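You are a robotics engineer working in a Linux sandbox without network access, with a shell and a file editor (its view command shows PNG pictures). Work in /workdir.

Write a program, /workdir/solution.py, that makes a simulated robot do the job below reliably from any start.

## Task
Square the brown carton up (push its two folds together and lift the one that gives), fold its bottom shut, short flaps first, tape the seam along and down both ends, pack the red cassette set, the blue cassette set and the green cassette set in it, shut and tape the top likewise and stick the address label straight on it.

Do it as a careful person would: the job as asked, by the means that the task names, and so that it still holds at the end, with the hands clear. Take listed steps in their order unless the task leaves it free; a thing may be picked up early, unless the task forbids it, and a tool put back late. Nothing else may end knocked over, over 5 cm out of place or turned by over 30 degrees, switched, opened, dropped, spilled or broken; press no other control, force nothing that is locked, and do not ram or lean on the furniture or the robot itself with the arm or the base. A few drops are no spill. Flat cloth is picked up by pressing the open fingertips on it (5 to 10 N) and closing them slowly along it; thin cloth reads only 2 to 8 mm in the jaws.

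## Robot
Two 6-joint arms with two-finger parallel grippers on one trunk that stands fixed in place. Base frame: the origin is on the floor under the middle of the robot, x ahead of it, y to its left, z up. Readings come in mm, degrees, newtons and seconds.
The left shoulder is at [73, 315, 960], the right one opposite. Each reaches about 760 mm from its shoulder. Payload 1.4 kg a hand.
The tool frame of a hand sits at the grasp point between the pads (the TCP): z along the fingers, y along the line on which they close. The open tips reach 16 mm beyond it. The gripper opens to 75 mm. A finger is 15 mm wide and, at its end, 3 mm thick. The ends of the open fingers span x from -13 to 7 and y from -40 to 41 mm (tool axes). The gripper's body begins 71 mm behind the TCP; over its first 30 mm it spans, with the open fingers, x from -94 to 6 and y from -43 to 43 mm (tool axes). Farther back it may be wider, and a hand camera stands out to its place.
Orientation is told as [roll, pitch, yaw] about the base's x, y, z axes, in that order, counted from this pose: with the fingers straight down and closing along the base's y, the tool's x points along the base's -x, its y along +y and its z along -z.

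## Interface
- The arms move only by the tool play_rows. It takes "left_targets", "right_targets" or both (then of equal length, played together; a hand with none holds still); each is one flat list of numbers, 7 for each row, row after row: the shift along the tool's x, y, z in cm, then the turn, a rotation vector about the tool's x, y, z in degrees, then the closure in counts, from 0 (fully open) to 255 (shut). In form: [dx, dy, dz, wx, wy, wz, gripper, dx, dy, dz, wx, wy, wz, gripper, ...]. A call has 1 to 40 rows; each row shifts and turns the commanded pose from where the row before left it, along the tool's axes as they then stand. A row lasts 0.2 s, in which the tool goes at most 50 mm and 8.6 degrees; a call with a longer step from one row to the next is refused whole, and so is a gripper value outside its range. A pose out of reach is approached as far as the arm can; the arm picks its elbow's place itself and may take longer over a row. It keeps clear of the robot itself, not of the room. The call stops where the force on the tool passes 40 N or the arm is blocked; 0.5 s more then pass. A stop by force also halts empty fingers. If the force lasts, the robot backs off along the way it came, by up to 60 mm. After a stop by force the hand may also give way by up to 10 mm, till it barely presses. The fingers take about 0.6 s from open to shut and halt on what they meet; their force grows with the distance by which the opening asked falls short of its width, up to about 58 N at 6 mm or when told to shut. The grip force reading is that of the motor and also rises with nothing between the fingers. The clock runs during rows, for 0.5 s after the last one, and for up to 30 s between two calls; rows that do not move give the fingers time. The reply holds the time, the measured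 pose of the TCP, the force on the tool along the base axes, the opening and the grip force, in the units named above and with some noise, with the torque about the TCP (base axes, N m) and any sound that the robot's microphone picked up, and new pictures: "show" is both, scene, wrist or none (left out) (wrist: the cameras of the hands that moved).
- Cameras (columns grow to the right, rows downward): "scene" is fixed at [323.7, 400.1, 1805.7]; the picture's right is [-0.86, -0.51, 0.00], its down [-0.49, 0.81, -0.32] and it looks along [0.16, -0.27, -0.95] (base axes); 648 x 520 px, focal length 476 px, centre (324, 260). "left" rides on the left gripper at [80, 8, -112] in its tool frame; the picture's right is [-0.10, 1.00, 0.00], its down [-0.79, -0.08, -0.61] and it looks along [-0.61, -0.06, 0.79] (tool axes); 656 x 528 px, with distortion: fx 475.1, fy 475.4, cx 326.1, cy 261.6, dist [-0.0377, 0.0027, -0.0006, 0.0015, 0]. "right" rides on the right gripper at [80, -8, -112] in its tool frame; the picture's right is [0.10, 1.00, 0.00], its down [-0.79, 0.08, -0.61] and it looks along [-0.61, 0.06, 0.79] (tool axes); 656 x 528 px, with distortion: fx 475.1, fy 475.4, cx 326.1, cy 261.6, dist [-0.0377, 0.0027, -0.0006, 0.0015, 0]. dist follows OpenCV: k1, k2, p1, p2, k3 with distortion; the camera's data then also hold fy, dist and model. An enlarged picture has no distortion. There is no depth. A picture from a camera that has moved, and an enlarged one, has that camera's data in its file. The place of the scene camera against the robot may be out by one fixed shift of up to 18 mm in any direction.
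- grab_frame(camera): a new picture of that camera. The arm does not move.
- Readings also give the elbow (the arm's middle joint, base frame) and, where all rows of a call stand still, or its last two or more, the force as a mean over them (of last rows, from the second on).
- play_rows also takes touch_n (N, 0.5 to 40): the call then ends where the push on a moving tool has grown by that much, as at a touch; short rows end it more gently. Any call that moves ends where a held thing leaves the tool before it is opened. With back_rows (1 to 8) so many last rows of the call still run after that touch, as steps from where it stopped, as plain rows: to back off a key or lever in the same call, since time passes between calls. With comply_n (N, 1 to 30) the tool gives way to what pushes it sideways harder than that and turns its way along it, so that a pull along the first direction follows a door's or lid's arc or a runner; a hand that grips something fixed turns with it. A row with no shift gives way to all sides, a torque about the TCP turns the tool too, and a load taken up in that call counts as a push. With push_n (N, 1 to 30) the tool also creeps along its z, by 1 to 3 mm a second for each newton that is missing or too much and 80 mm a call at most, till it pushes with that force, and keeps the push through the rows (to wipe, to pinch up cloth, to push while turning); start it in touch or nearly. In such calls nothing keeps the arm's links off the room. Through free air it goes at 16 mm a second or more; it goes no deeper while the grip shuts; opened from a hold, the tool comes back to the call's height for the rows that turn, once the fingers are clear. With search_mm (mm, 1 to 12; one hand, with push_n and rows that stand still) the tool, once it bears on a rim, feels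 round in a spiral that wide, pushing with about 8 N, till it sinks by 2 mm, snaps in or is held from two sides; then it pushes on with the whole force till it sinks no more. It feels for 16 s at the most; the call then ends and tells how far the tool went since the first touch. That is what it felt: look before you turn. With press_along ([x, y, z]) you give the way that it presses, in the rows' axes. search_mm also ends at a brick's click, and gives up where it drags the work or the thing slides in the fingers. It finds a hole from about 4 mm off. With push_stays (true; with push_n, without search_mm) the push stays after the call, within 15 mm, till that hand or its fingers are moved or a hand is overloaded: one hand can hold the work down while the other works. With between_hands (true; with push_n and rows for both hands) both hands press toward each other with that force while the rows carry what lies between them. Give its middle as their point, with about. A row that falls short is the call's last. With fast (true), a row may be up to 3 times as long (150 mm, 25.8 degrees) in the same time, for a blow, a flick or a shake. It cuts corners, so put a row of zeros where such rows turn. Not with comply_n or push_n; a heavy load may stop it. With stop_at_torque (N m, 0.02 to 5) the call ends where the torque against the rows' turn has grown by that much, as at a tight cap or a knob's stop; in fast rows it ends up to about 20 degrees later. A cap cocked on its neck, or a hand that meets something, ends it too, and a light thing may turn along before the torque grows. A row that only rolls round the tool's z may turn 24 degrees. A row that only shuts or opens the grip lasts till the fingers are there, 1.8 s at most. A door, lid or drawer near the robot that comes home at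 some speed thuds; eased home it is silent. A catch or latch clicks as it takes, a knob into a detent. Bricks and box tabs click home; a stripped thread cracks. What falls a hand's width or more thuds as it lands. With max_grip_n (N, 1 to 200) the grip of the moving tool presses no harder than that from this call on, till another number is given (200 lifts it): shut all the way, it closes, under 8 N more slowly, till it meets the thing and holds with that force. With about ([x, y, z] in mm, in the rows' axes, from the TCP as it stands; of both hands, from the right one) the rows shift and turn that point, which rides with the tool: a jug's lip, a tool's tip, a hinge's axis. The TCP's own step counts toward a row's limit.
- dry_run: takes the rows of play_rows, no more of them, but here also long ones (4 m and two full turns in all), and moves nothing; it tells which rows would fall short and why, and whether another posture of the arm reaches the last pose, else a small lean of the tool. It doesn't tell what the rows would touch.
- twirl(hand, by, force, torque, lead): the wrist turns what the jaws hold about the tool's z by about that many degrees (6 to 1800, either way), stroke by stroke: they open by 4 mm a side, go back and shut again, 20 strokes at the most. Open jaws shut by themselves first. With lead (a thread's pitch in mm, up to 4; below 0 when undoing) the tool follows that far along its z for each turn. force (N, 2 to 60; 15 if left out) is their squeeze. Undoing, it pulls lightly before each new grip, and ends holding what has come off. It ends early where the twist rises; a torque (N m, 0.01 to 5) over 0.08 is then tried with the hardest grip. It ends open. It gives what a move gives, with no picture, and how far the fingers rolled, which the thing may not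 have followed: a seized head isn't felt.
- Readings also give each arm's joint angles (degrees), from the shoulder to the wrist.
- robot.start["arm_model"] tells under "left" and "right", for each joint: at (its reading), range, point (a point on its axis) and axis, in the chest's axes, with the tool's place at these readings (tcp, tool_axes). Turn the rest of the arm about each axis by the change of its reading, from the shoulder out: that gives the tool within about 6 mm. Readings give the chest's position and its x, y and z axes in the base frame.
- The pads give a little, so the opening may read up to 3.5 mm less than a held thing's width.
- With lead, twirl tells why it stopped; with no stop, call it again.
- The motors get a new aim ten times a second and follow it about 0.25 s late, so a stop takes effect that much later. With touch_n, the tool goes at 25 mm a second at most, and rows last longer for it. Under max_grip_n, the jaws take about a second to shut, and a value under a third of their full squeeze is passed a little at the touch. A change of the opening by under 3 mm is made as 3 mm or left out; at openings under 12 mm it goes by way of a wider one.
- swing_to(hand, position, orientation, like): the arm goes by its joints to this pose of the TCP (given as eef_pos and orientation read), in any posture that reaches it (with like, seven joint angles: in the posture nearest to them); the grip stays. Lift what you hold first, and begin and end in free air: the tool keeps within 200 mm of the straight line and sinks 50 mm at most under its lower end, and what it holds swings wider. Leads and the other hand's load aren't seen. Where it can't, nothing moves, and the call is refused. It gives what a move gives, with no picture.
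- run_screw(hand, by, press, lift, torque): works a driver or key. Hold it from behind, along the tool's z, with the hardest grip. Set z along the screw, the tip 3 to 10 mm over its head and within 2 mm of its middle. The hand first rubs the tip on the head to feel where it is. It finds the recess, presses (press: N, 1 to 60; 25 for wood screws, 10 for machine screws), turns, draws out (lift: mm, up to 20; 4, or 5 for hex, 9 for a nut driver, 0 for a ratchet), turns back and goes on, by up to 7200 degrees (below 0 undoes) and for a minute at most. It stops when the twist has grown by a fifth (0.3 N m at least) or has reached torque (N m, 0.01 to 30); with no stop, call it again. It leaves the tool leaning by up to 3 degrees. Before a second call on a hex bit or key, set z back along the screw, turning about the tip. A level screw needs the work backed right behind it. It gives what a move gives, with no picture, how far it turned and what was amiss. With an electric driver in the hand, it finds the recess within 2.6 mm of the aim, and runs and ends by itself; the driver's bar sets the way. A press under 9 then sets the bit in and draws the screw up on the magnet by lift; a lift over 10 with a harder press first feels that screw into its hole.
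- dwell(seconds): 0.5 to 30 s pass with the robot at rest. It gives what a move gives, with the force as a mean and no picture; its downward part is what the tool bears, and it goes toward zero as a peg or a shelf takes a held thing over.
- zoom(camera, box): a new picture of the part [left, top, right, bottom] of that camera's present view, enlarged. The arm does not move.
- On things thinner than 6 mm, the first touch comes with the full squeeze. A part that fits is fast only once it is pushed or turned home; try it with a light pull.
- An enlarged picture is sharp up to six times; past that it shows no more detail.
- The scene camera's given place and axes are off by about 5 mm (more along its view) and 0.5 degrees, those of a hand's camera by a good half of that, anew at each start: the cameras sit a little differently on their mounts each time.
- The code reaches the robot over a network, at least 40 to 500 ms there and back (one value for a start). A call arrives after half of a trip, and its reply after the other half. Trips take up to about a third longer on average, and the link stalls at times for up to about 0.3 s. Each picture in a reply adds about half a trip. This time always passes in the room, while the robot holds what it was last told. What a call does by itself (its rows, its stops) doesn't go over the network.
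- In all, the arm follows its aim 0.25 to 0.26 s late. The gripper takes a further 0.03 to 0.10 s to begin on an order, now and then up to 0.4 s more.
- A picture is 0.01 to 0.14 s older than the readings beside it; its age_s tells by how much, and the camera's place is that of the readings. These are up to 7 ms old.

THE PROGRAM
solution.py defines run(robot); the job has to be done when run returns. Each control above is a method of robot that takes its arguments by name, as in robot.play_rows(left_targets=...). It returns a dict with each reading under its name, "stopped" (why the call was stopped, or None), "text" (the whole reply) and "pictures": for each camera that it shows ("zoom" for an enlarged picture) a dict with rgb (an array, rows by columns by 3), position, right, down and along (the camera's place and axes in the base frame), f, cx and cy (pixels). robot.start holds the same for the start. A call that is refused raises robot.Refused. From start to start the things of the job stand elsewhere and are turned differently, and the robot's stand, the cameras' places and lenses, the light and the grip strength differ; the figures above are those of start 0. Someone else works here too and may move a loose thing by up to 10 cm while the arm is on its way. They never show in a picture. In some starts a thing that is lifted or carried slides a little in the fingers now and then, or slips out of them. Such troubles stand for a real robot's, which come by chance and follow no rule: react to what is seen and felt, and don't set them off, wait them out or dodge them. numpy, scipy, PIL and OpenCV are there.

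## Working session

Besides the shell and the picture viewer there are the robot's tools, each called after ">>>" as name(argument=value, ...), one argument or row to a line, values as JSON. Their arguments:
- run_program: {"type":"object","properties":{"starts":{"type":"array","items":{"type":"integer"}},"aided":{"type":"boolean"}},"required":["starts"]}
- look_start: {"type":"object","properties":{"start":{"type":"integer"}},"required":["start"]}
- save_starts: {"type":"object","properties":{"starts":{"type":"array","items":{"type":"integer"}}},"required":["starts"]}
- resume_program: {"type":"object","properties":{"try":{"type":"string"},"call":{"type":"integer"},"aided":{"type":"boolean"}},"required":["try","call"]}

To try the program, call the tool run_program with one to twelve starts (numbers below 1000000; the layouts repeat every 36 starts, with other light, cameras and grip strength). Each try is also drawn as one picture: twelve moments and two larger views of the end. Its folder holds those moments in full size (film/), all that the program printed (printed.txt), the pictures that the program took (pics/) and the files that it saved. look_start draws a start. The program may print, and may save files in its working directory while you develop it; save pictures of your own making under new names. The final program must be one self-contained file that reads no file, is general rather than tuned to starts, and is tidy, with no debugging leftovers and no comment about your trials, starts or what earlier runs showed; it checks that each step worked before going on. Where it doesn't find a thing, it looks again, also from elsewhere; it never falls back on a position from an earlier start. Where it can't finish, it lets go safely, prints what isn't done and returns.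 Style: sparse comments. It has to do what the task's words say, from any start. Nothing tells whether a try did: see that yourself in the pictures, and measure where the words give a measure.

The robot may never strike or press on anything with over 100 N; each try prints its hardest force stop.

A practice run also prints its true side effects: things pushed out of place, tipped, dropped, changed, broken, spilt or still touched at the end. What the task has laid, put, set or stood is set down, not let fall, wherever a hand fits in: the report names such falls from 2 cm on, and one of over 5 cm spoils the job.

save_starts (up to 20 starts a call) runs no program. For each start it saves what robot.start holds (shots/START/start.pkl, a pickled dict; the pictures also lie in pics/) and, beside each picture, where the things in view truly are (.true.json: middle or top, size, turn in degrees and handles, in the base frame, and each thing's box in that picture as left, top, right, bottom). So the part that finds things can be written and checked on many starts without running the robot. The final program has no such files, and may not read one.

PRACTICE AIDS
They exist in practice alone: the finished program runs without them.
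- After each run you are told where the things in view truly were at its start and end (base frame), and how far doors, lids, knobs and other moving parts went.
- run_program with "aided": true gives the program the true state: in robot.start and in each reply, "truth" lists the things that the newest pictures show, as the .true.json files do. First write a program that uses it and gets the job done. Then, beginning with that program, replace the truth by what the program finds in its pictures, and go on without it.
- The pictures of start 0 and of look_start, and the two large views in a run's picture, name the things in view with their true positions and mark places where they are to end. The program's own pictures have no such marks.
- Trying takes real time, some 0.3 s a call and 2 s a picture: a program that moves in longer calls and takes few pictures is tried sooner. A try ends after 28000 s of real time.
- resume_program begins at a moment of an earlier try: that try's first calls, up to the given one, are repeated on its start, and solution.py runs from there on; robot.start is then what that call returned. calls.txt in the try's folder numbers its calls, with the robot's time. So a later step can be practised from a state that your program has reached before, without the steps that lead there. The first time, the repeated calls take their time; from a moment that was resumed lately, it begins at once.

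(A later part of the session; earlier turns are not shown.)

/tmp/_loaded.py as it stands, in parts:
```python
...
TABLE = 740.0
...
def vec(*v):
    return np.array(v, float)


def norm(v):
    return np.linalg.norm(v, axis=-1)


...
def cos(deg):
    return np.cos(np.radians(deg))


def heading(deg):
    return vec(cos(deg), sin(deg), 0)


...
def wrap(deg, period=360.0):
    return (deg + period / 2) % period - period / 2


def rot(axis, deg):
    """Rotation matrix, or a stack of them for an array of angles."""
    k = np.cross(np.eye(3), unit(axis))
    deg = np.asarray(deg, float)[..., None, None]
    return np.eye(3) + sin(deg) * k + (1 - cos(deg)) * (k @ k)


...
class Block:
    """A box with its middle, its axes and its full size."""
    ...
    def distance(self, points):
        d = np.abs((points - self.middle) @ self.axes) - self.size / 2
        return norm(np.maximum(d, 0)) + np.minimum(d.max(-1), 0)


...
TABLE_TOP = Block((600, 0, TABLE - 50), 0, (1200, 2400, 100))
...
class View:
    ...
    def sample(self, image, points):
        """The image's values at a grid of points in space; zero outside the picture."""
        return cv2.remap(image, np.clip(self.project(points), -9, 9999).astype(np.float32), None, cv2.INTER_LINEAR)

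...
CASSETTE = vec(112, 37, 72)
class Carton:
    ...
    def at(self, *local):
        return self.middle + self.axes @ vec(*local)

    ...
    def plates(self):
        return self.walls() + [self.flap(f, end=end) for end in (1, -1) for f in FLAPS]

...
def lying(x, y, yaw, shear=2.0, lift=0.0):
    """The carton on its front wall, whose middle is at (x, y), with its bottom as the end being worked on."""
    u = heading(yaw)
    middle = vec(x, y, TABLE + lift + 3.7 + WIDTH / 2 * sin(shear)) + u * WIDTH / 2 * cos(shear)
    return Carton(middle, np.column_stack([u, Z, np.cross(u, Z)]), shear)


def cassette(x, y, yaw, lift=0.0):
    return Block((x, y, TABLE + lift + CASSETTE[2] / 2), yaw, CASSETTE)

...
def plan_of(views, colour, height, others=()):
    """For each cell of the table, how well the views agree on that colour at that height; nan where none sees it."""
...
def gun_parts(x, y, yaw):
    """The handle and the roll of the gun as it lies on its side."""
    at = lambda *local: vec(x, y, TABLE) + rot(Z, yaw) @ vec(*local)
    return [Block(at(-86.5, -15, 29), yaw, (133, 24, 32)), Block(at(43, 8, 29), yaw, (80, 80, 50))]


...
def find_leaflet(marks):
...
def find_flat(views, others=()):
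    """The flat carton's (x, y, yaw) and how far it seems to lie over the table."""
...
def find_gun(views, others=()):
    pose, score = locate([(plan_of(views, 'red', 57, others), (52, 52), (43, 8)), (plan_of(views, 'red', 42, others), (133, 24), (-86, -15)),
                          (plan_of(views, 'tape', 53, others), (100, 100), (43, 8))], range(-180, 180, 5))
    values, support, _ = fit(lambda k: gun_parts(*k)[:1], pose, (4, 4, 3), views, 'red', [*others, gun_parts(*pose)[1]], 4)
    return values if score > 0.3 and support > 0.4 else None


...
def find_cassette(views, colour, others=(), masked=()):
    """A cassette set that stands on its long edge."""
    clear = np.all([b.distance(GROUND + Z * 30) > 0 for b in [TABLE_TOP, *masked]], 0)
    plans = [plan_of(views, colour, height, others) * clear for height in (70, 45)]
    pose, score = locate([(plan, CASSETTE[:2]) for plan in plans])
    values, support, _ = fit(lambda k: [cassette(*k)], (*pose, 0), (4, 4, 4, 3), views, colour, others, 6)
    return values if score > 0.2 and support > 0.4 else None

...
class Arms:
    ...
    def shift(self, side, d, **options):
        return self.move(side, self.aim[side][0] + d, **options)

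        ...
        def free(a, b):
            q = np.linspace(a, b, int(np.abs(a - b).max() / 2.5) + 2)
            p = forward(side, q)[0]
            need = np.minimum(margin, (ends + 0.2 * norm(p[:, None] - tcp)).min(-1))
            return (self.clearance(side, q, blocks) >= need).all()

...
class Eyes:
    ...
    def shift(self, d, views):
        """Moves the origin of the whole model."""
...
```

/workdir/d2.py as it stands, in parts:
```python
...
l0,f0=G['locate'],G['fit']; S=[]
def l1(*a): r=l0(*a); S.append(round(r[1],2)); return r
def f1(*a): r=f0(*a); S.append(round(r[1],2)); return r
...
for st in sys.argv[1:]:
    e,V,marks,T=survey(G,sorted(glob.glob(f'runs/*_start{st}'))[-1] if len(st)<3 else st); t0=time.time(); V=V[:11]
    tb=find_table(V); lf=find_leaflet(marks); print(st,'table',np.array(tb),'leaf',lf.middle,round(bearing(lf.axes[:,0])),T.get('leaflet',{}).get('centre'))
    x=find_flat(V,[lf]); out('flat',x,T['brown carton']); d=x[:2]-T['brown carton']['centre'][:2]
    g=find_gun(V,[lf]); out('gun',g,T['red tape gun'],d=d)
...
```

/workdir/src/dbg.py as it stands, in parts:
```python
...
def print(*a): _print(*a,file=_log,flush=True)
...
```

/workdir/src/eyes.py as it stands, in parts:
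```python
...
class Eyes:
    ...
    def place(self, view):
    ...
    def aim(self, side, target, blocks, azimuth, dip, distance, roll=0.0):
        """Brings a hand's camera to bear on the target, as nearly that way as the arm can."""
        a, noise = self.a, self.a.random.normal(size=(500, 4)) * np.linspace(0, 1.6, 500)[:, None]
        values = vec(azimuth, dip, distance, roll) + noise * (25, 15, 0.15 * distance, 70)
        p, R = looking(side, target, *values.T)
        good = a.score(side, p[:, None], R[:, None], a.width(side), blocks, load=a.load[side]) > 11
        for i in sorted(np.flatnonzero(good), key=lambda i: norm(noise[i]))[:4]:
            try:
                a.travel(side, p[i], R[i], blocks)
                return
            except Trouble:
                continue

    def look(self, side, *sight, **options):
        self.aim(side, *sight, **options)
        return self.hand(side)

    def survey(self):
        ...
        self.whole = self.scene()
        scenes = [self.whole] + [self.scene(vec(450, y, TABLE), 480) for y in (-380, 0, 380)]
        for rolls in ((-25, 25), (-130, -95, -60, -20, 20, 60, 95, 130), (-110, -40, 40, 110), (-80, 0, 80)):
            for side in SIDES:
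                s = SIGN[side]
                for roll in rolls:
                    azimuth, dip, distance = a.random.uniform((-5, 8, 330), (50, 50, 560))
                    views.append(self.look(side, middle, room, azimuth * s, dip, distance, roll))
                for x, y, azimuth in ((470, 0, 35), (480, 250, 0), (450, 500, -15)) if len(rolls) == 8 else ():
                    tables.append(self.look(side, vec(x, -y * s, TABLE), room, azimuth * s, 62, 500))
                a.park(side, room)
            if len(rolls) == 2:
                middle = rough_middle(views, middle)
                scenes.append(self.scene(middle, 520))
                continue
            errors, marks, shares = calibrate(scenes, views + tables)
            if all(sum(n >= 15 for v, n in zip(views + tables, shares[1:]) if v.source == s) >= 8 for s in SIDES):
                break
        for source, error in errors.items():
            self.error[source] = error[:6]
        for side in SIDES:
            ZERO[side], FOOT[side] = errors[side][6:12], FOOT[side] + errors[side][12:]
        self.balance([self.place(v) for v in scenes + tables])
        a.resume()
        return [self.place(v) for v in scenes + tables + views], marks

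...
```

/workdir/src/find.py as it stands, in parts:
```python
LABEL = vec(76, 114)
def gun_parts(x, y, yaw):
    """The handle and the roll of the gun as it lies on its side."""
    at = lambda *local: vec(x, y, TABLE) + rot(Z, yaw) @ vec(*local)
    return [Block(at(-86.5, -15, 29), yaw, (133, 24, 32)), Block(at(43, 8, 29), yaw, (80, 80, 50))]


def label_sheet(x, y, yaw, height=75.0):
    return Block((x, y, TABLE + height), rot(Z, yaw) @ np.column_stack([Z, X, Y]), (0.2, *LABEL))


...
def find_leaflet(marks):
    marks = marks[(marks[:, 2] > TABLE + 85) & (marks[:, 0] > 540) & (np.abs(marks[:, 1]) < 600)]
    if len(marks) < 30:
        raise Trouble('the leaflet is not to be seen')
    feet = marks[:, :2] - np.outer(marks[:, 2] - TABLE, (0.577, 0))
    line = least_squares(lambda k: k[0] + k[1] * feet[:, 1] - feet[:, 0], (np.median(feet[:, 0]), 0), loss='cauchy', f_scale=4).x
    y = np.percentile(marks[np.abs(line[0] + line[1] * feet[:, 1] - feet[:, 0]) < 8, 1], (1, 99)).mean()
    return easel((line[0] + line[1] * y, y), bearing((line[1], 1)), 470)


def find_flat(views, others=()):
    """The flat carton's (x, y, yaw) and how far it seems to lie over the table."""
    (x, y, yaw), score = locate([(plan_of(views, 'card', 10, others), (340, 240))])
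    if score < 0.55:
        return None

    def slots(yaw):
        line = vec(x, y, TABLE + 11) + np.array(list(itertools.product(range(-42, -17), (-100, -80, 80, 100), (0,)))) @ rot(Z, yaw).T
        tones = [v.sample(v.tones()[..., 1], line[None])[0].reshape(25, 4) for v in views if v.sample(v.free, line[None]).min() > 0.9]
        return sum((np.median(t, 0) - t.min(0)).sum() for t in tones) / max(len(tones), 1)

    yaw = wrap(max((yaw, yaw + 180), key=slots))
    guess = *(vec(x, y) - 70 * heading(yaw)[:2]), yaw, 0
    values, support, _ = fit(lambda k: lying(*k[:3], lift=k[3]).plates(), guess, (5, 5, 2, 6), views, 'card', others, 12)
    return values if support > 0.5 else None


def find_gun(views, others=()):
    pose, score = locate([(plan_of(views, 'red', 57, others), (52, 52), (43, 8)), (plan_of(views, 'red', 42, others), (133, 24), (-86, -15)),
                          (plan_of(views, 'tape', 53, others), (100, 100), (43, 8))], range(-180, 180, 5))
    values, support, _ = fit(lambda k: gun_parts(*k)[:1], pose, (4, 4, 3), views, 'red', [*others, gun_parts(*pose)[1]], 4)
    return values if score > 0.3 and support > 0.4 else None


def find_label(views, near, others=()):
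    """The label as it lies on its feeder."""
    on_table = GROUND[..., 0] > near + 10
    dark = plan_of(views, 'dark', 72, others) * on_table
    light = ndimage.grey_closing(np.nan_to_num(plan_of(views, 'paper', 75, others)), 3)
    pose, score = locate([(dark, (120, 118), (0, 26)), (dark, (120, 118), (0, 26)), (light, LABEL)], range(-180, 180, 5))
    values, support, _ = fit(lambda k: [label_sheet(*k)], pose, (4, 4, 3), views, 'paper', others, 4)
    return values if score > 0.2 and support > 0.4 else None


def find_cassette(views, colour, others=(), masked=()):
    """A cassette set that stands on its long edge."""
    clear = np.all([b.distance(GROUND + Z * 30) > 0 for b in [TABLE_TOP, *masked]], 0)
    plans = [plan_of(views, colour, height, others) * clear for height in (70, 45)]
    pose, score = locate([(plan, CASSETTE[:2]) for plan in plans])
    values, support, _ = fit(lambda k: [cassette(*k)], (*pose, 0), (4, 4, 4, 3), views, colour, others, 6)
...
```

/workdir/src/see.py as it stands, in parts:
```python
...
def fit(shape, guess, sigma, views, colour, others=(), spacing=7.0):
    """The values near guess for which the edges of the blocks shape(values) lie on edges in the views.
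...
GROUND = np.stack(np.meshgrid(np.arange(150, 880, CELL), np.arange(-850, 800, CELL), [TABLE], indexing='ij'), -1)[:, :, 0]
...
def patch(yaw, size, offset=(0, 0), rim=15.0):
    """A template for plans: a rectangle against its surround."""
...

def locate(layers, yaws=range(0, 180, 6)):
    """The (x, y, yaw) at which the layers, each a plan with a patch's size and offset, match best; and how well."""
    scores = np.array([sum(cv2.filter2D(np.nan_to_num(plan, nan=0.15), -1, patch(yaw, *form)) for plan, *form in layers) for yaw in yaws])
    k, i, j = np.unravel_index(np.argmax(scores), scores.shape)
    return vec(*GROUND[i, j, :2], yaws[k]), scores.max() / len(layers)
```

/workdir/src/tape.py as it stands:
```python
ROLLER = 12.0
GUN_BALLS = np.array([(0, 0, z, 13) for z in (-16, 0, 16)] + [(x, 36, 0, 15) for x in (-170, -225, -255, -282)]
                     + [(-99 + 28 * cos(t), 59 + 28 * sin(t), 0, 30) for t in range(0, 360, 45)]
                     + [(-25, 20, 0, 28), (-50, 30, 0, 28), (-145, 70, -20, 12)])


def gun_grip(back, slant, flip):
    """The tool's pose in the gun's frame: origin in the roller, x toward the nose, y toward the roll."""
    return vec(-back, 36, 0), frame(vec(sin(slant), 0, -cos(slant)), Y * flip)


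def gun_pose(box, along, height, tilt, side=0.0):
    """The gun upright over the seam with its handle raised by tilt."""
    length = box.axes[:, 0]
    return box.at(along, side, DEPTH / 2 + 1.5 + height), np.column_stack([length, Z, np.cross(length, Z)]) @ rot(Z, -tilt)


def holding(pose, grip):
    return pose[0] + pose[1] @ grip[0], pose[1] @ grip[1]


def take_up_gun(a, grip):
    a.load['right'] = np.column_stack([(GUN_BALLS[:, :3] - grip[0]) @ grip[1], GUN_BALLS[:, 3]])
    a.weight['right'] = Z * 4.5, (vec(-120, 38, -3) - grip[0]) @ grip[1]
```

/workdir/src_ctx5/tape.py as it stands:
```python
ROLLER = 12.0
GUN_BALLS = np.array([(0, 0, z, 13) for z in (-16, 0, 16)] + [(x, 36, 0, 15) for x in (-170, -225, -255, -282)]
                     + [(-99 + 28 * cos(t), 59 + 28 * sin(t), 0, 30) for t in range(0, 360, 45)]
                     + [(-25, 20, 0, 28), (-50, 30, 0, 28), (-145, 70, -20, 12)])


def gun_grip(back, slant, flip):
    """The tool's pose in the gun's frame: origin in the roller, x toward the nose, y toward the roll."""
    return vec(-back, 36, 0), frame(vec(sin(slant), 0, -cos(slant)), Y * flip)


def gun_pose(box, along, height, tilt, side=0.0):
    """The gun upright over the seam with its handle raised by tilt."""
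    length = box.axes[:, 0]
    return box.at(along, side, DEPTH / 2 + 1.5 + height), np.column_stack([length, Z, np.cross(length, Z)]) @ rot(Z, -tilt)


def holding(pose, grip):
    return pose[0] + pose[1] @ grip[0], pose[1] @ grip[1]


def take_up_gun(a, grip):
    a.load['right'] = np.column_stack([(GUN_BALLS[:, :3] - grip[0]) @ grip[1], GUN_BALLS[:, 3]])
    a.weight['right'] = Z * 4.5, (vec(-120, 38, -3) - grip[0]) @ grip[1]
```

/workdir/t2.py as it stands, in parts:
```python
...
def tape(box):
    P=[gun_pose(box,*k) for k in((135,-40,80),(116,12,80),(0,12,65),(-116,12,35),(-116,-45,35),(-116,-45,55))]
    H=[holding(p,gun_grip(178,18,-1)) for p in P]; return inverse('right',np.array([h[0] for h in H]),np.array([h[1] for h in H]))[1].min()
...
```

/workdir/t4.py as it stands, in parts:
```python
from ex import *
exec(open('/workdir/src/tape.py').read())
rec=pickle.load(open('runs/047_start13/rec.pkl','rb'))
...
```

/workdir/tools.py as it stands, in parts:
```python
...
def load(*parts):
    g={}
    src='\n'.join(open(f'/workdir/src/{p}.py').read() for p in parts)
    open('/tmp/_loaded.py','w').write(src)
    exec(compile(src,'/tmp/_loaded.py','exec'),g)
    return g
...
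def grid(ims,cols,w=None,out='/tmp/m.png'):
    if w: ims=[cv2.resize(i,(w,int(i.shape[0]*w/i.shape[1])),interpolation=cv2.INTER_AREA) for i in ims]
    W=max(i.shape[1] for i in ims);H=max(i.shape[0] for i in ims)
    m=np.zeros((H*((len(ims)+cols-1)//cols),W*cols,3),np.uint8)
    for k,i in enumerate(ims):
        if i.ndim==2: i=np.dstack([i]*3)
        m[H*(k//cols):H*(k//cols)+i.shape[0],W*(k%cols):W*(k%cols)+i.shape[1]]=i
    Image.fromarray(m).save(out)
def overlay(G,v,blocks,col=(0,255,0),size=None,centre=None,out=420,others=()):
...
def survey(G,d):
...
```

View /tmp/m.png

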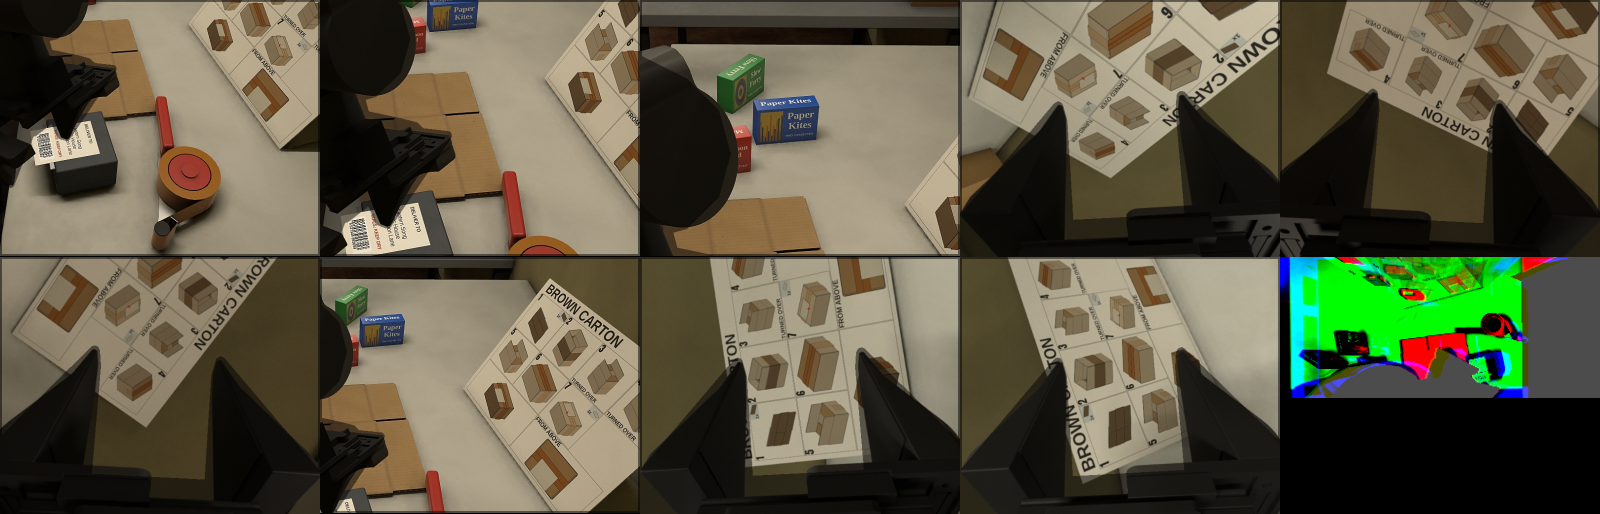

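```bash
cd /workdir; sed -i "s/V=V\[:11\]/V=V[:4]+V[8:9]+V[17:20]+V[28:31]/" d2.py; python3 d2.py 1 2 4 6 7 8 22 33
```

```text
1 table [ 332.5  500.  -850. ] leaf [ 900.7 -256.8  831.2] -89 [871.0, -281.0, 873.0]
   flat [ 2.4  1.5  0.2 -5.7] [0.91, 0.89]
   gun [-6.5  3.2 -0.5] [0.58, 0.79]
   label [1.9 3.5 0. ] [0.45, 0.98]
   red [ 3.2  0.1 -0.2 -3.6] [0.72, 0.92]
   blue [-0.7  1.2  1.2 -4.6] [0.53, 0.94]
   green [ 0.6 -0.4 -0.3 -4.2] [0.68, 0.94]
  time 8
2 table [ 217.5  745.  -600. ] leaf [765.7  26.  831.2] -75 [745.0, -24.0, 873.0]
   flat [  30.6 -139.6 -178.4   -4.6] [0.73, 0.72]
   gun [-23.9 141.3  -2.3] [0.6, 0.81]
   label None [0.35, 0.34]
   red None [0.52, 0.1]
   blue None [0.45, 0.29]
   green [-20.9 141.9   0.   -1.9] [0.55, 0.88]
  time 8
4 table [ 227.5  640.  -780. ] leaf [778.2  79.6 831.2] -83 [755.0, 55.0, 873.0]
   flat [-5.2  0.5 -0.1 -9.1] [0.93, 0.92]
   gun [-8.2 -2.  -0.3] [0.58, 0.62]
   label [-1.5 -0.6 -0.6] [0.47, 0.95]
   red [-1.2 -1.9  0.5 -3.4] [0.72, 0.93]
   blue [ 0.2 -3.5  0.5 -6. ] [0.66, 0.72]
   green [ 0.9 -2.7 -0.  -4.4] [0.7, 0.93]
  time 10
6 table [ 287.5  795.  -630. ] leaf [841.2 193.8 831.2] -86 [810.0, 173.0, 873.0]
   flat [ 8.2  4.8  0.1 -6.2] [0.93, 0.96]
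   gun [-5.3  0.8  0.3] [0.6, 0.72]
   label None [0.43, 0.01]
   red [-2.6  0.7 -0.3 -1.9] [0.8, 0.93]
   blue [-0.8  0.5  0.8 -4.3] [0.69, 0.8]
   green [-1.  -0.8 -0.2 -4.3] [0.75, 0.94]
  time 10
7 table [ 337.5  640.  -790. ] leaf [958.3   9.5 831.2] -86 [930.0, -4.0, 873.0]
   flat [ 6.3 -4.5  0.3 -3.2] [0.94, 0.98]
   gun [-3.4 -0.8  0.9] [0.59, 0.78]
   label [-0.9  1.7  0.3] [0.43, 0.95]
   red [-0.2  0.6  0.7 -0.3] [0.74, 0.9]
   blue [-18.5  -2.8   0.9  -3.7] [0.67, 0.57]
   green [ 2.8  1.2 -0.3 -8.5] [0.71, 0.92]
  time 10
8 table [ 237.5  735.  -680. ] leaf [864.8  -5.  831.2] -93 [835.0, -7.0, 873.0]
   flat [ 4.4 -2.1 -0.  -4.8] [0.94, 0.98]
   gun [-7.5  1.3 -0.6] [0.6, 0.71]
   label None [0.44, 0.0]
   red [ 1.5  0.6  0.4 -3.4] [0.77, 0.8]
   blue [ 0.   0.6 -0.2 -4.8] [0.61, 0.93]
   green [-0.1  0.8 -0.  -5.2] [0.67, 0.82]
  time 10
22 table [ 222.5  695.  -730. ] leaf [816.3  -3.5 831.2] -90 [799.0, -20.0, 873.0]
   flat [-7.3  1.1  0.2 -4.5] [0.94, 1.0]
   gun [-0.6  1.5  1.6] [0.61, 0.79]
   label [1.7 0.3 0.2] [0.46, 0.94]
   red [-0.6 -0.1  0.3 -2.3] [0.8, 0.9]
   blue [-2.1  0.2  0.3 -1.5] [0.68, 0.92]
   green [ 0.1 -0.1 -0.8 -5.4] [0.69, 0.89]
  time 10
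33 table [ 177.5  705.  -685. ] leaf [808.3  19.7 831.2] -92 [789.0, 19.0, 873.0]
   flat [-4.3 -4.9 -0.5 -3.3] [0.94, 0.97]
   gun [-8.8  0.4 -0.2] [0.61, 0.77]
   label [-2.5  1.7 -0.3] [0.45, 0.97]
   red [-0.5  0.5 -0.6  1.7] [0.76, 0.83]
   blue [ 2.6  1.  -1.2 -1.8] [0.64, 0.87]
   green [-13.5 -17.5   0.5  -5.5] [0.74, 0.64]
  time 11
```

```bash
cd /workdir; cat > d3.py <<'E'
from tools import *
G=load('kin','space','cam','calib','box','see','find','motion','eyes'); globals().update(G)
e,V,marks,T=survey(G,'runs/057_start2'); V=V[:4]+V[8:9]+V[17:20]+V[28:31]
ims=[(v.rgb*(0.5+0.5*v.free[...,None])).astype(np.uint8) for v in V[5:11]]
P=lambda c,h:np.nan_to_num(plan_of(V[:11],c,h),nan=.3)
ims.append((255*np.dstack([P('card',10),P('paper',0),P('dark',70)])[::-1,::-1]).astype(np.uint8))
e,V,marks,T=survey(G,'runs/057_start22'); V=V[:4]+V[8:9]+V[17:20]+V[28:31]
g=find_gun(V); B=gun_parts(*g); B=[B[0],Block(vec(*g[:2],769)+rot(Z,g[2])@vec(142,-51,0),g[2],(24,24,50)),Block(B[1].middle,g[2],(110,110,50))]
ims+=[overlay(G,v,B,size=380,out=400) for v in (V[1],V[9],V[10])]
grid(ims,5,320)
E
python3 d3.py
```

```text
(no output)
```

View /tmp/m.png

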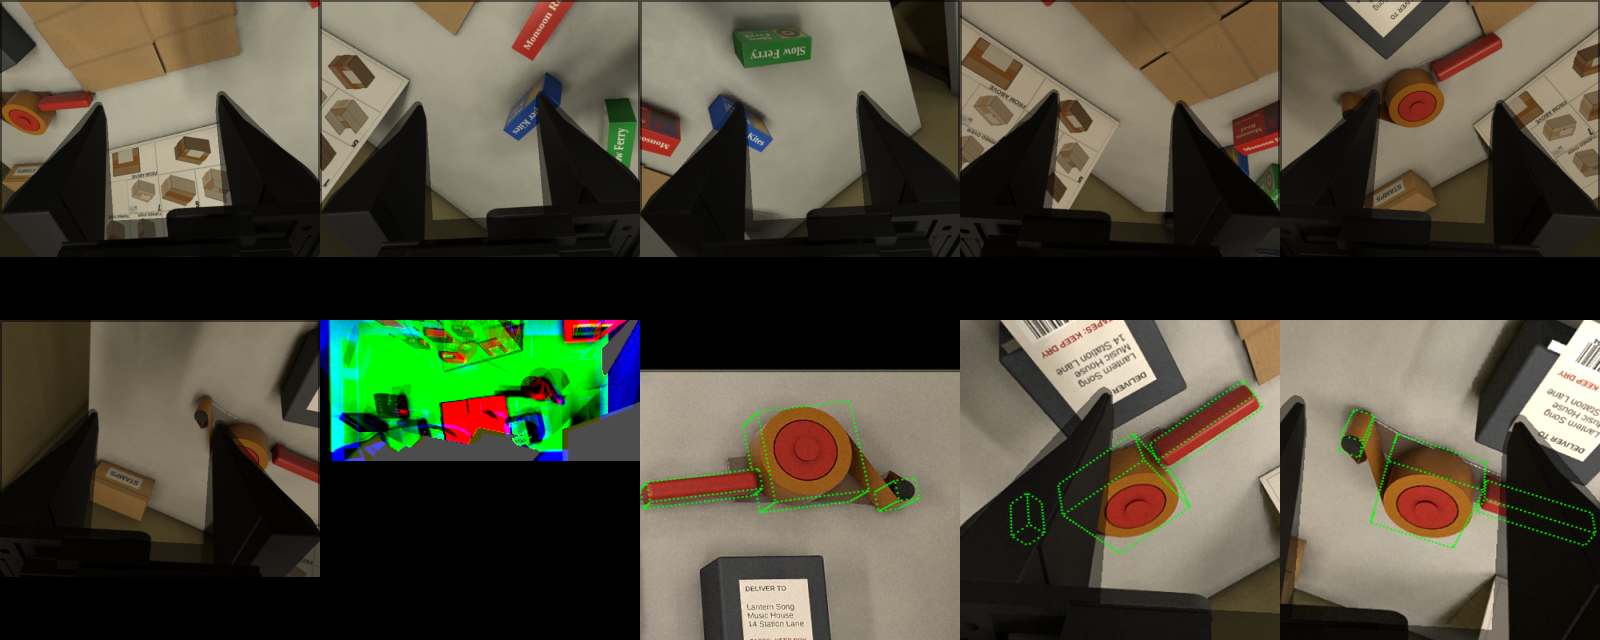

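```bash
cd /workdir; cat > d4.py <<'E'
from tools import *
G=load('kin','space','cam','calib','box','see','find','motion','eyes'); globals().update(G)
acc={45:[],57:[]}
for st in(22,33,6,8,1,4):
    e,V,marks,T=survey(G,f'runs/057_start{st}'); V=V[:4]+V[8:9]+V[17:20]+V[28:31]
    lf=find_leaflet(marks); x=find_flat(V,[lf]); D=[np.r_[x[:2]-T['brown carton']['centre'][:2],x[3]]]
    for c in('red','blue','green'):
        x=find_cassette(V,c,[lf],[lf,Block(T['red tape gun']['centre'],T['red tape gun']['yaw'],(330,150,58))]); t=min((t for t in T.values() if t['name']=='cassette set'),key=lambda t:norm(x[:2]-t['centre'][:2])); D.append(np.r_[x[:2]-t['centre'][:2],x[3]])
    e.shift(-np.median(D,0),V); t=T['red tape gun']
    for h in acc:
        P=np.stack(np.meshgrid(np.arange(-170,170,.4),np.arange(80,-80,-.4),[h-29.]),-1)[:,:,0]@rot(Z,t['yaw']).T+vec(*t['centre'][:2],769)
        for v in V[1:]: acc[h].append((v.sample(v.rgb,P)/v.white*170,v.sample(v.free,P)[...,None]))
ims=[]
for h,l in acc.items():
    im=np.clip(sum(a*w for a,w in l)/np.maximum(sum(w for a,w in l),1e-3)*1.3,0,255).astype(np.uint8)
    for u in range(-160,161,20): cv2.line(im,(int((u+170)/.4),0),(int((u+170)/.4),400),(0,0,255) if u==0 else (90,160,255),1)
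    for w in range(-60,61,20): cv2.line(im,(0,int((80-w)/.4)),(850,int((80-w)/.4)),(0,0,255) if w==0 else (90,160,255),1)
    ims.append(im)
grid(ims,2)
E
python3 d4.py
```

```text
(no output)
```

View /tmp/m.png

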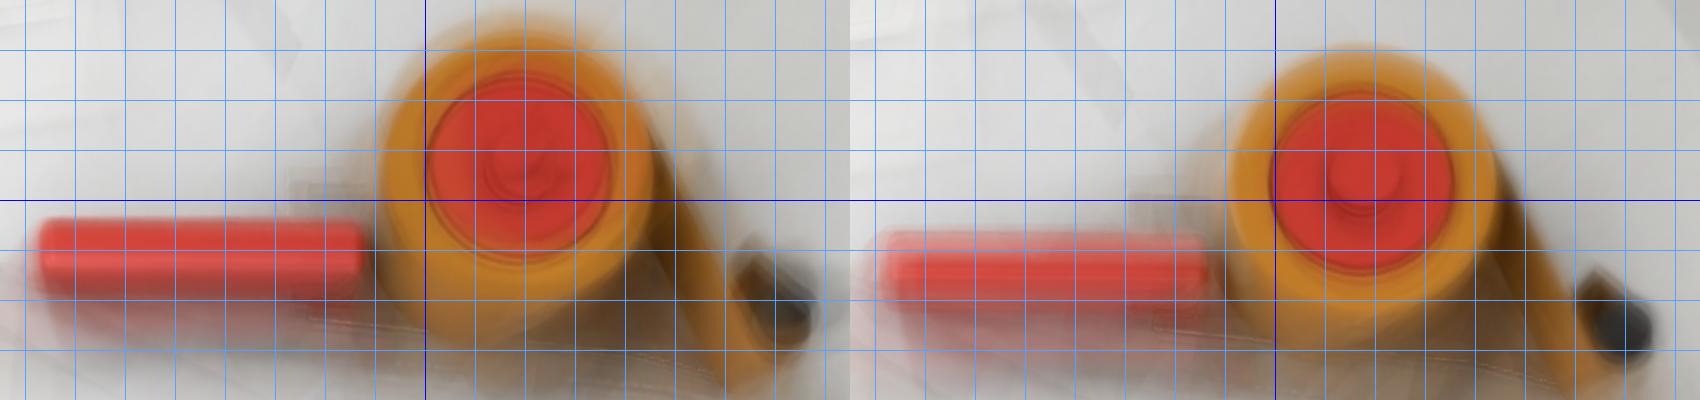

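```bash
cd /workdir; python3 - <<'E'
s=open('src/see.py').read()
i=s.index("def locate(")
s=s[:i]+'''def locate(layers, period=180, count=3, least=0.2):
    """The few (x, y, yaw) at which the layers, each a plan with a patch's size and offset, match best."""
    yaws, found = np.arange(0, period, 5), []
    scores = np.array([sum(cv2.filter2D(np.nan_to_num(plan, nan=0.15), -1, patch(yaw, *form)) for plan, *form in layers) for yaw in yaws])
    while len(found) < count and scores.max() > least * len(layers):
        k, i, j = np.unravel_index(np.argmax(scores), scores.shape)
        found.append(vec(*GROUND[i, j, :2], wrap(yaws[k])))
        scores[np.abs(wrap(yaws - yaws[k], period)) < 30, max(i - 3, 0):i + 4, max(j - 3, 0):j + 4] = 0
    return found


def best_fit(shape, guesses, *details, least=0.55):
    """Of the fits from several guesses, the values that the pictures bear out best; None if they bear out none."""
    values, best = None, least
    for guess in guesses:
        found, support, _ = fit(shape, guess, *details)
        if support > best:
            values, best = found, support
        if best > 0.85:
            break
    return values
'''
open('src/see.py','w').write(s)
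s=open('src/find.py').read()
s=s.replace("[Block(at(-86.5, -15, 29), yaw, (133, 24, 32)), Block(at(43, 8, 29), yaw, (80, 80, 50))]","[Block(at(-89.5, -20, 29), yaw, (130, 24, 32)), Block(at(35, 8, 29), yaw, (80, 80, 50))]")
s=s.replace("(1, 99)).mean()","(1, 99)).mean() - 18")
i=s.index("def find_flat(")
s=s[:i]+'''def find_flat(views, others=()):
    """The flat carton's (x, y, yaw) and how far it seems to lie over the table."""
    shape = lambda k: lying(*k[:3], lift=k[3]).plates()
    guesses = [(*(p[:2] - 70 * heading(p[2])[:2]), p[2], 0) for p in locate([(plan_of(views, 'card', 10, others), (340, 240))], count=2)]
    values = best_fit(shape, guesses, (7, 7, 2, 6), views, 'card', others, 12)
    if values is None:
        return None
    middle = vec(*values[:2], TABLE + values[3] + 11) + 70 * heading(values[2])

    def slots(yaw):
        lines = middle + np.array(list(itertools.product((-105, -85, -65, 65, 85, 105), range(-40, -19), (0,))))[:, (1, 0, 2)] @ rot(Z, yaw).T
        tones, free = (np.concatenate([v.sample(image(v), lines.reshape(6, -1, 3)) for v in views])
                       for image in (lambda v: v.tones()[..., 1], lambda v: v.free))
        return np.mean((np.median(tones, 1) - tones.min(1))[free.min(1) > 0.9].tolist() or 0.2)

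    yaw = wrap(max((values[2], values[2] + 180), key=slots))
    return best_fit(shape, [(*(middle - 70 * heading(yaw))[:2], yaw, values[3])], (2, 2, 1, 3), views, 'card', others, 12)


def find_gun(views, others=()):
    guesses = locate([(plan_of(views, 'red', 57, others), (62, 62), (35, 8)), (plan_of(views, 'red', 42, others), (130, 24), (-90, -20)),
                      (plan_of(views, 'tape', 53, others), (100, 100), (35, 8))], 360, 1, 0.3)
    return best_fit(lambda k: gun_parts(*k)[:1], guesses, (4, 4, 3), views, 'red', [*others, *(gun_parts(*g)[1] for g in guesses)], 4, least=0.4)


def find_label(views, near, others=()):
    """The label as it lies on its feeder."""
    dark = plan_of(views, 'dark', 72, others) * (GROUND[..., 0] > near + 10), (120, 118), (0, 26)
    light = ndimage.grey_closing(np.nan_to_num(plan_of(views, 'paper', 75, others)), 3), LABEL
    guesses = [g for g in locate([dark, dark, light], 360, 8) if abs(wrap(g[2] + 90)) < 75]
    return best_fit(lambda k: [label_sheet(*k)], guesses, (6, 6, 4), views, 'paper', others, 4)


def find_cassette(views, colour, others=(), masked=()):
    """A cassette set that stands on its long edge."""
    clear = np.all([b.distance(GROUND + Z * 30) > 0 for b in [TABLE_TOP, *masked]], 0)
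    guesses = locate([(plan_of(views, colour, height, others) * clear, CASSETTE[:2]) for height in (70, 45)])
    return best_fit(lambda k: [cassette(*k)], [(*g, 0) for g in guesses], (8, 8, 5, 3), views, colour, others, 6)
'''
open('src/find.py','w').write(s)
s=open('d2.py').read()
s=s.replace("def l1(*a): r=l0(*a); S.append(round(r[1],2)); return r","l1=l0").replace("d=x[:2]-T['brown carton']['centre'][:2]","d=0 if x is None else x[:2]-T['brown carton']['centre'][:2]; e.shift(-Z*(0 if x is None else x[3]),V)")
open('d2.py','w').write(s)
s=open('src/tape.py').read()
s=s.replace("[(x, 36, 0, 15) for x in (-170, -225, -255, -282)]","[(x, 31.5, 0, 15) for x in (-175, -225, -255, -282)]").replace("(-99 + 28 * cos(t), 59 + 28","(-106 + 28 * cos(t), 60 + 28").replace("vec(-back, 36, 0)","vec(-back, 31.5, 0)")
open('src/tape.py','w').write(s)
s=open('src/eyes.py').read()
s=s.replace("""for x, y, azimuth in ((470, 0, 35), (480, 250, 0), (450, 500, -15)) if len(rolls) == 8 else ():
                    tables.append(self.look(side, vec(x, -y * s, TABLE), room, azimuth * s, 62, 500))""","""for x, y, azimuth in ((340, 40, 45), (520, 130, 20), (520, 480, -15), (330, 380, -10)) if len(rolls) == 8 else ():
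                    tables.append(self.look(side, vec(x, -y * s, TABLE), room, azimuth * s, 72, 600))""")
s=s.replace("noise * (25, 15, 0.15 * distance, 70)","noise * (25, 12, 0.08 * distance, 60)")
s=s.replace("return [self.place(v) for v in scenes + tables + views], marks","return [self.place(v) for v in scenes + tables], marks")
open('src/eyes.py','w').write(s)
E
python3 d2.py 1 2 4 6 7 8 22 33 | grep -v -e time -e table
```

```text
   flat [ 2.4  1.5  0.2 -5.7] [0.76, 0.76, 0.89]
   gun [ 5.4 -0.7  0.7] [0.91]
   label [4.3 1.1 0.1] [0.99]
   red [ 3.2  0.  -0.2  1.9] [0.92]
   blue [-0.6  1.2  1.2  1. ] [0.95]
   green [ 0.7 -0.4 -0.3  1.3] [0.94]
   flat [ 9.   0.3 -0.2  1.7] [0.75, 0.72, 0.92]
   gun [ 2.4 -2.7 -2.2] [0.8]
   label None [0.25, 0.0, 0.16, 0.0, 0.0]
   red [ 1.7  0.1  1.1 -2.8] [0.21, 0.12, 0.91]
   blue [ 2.   1.4 -0.5 -2.9] [0.31, 0.87]
   green [ 0.8  2.   0.1 -3.6] [0.88]
   flat [-5.3  0.5 -0.1 -9. ] [0.92, 0.92]
   gun [ 0.9 -4.7 -0.4] [0.85]
   label [ 1.6 -2.  -0.5] [0.96]
   red [-1.1 -1.8  0.6  5.3] [0.93]
   blue [ 0.5 -3.3  0.5  2.5] [0.72, 0.72, 0.72]
   green [ 1.3 -2.5  0.1  3.5] [0.89]
   flat [ 8.2  4.8  0.1 -6.1] [0.83, 0.83, 0.96]
   gun [ 2.9 -2.8  0.4] [0.82]
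   label None [0.0, 0.01]
   red [-2.3  0.9 -0.3  3. ] [0.93]
   blue [-0.7  0.6  0.9  1.4] [0.79, 0.79, 0.79]
   green [-0.9 -0.7 -0.2  1.3] [0.94]
   flat [ 6.5 -4.4  0.4 -3.9] [0.89, 0.98]
   gun [ 4.5 -1.1  1.2] [0.9]
   label [0.4 0.7 0.2] [0.95]
   red [-0.2  0.6  0.8  3.5] [0.9]
   blue [0.7 0.8 0.4 0.2] [0.86]
   green [ 2.8  1.2 -0.2 -4.8] [0.92]
   flat [ 4.5 -2.1 -0.1 -5. ] [0.85, 0.85, 0.98]
   gun [-1.1 -1.4 -2.4] [0.85]
   label [ 1.1  1.6 -0.4] [0.91]
   red [1.4 0.6 0.4 1.5] [0.8, 0.79, 0.44]
   blue [ 0.   0.7 -0.2  0.1] [0.93]
   green [-0.1  1.   0.  -0.6] [0.82, 0.82, 0.82]
   flat [-7.3  1.1  0.2 -4.6] [0.85, 1.0]
   gun [ 5.  -0.3  1. ] [0.88]
   label [2.8 0.1 0.1] [0.94]
   red [-0.5 -0.1  0.3  2. ] [0.9]
   blue [-2.   0.3  0.3  2.8] [0.92]
   green [ 0.2  0.1 -0.8 -1.3] [0.9]
   flat [-4.  -4.8 -0.5 -3.9] [0.8, 0.8, 0.97]
   gun [-2.9 -1.4 -0.4] [0.79]
   label [-1.9  1.3 -0.4] [0.97]
   red [-0.8  0.4 -0.6  5.5] [0.83, 0.83, 0.83]
   blue [ 2.4  1.  -1.2  1.8] [0.88]
   green [ 1.9 -0.5 -0.1 -1. ] [0.64, 0.99]
```

```bash
cd /workdir; cat > d3.py <<'E'
from tools import *
G=load('kin','space','cam','calib','box','see','find','motion','eyes'); globals().update(G)
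np.set_printoptions(precision=1,suppress=True,linewidth=200)
e,V,marks,T=survey(G,'runs/057_start6'); V=V[:4]+V[8:9]+V[17:20]+V[28:31]
dark = plan_of(V, 'dark', 72) * (GROUND[..., 0] > 297), (120, 118), (0, 26)
light = ndimage.grey_closing(np.nan_to_num(plan_of(V, 'paper', 75)), 3), LABEL
print(locate([dark,dark,light],360,8))
B=[label_sheet(382,-152,-112)]
ims=[overlay(G,v,B,size=300,out=250) for v in (V[0],V[1],V[2],V[8],V[9])]+[(255*np.nan_to_num(np.dstack([dark[0],light[0],light[0]]))[20:80,110:170]).astype(np.uint8)]
grid(ims,6,250)
E
python3 d3.py
```

```text
[array([665., 765.,   0.]), array([685., 760.,   0.]), array([695., 795.,  90.]), array([645., 765.,   0.]), array([635., 795., -90.]), array([665., 760., -30.]), array([715., 795.,  90.]), array([655., 795., -90.])]
```

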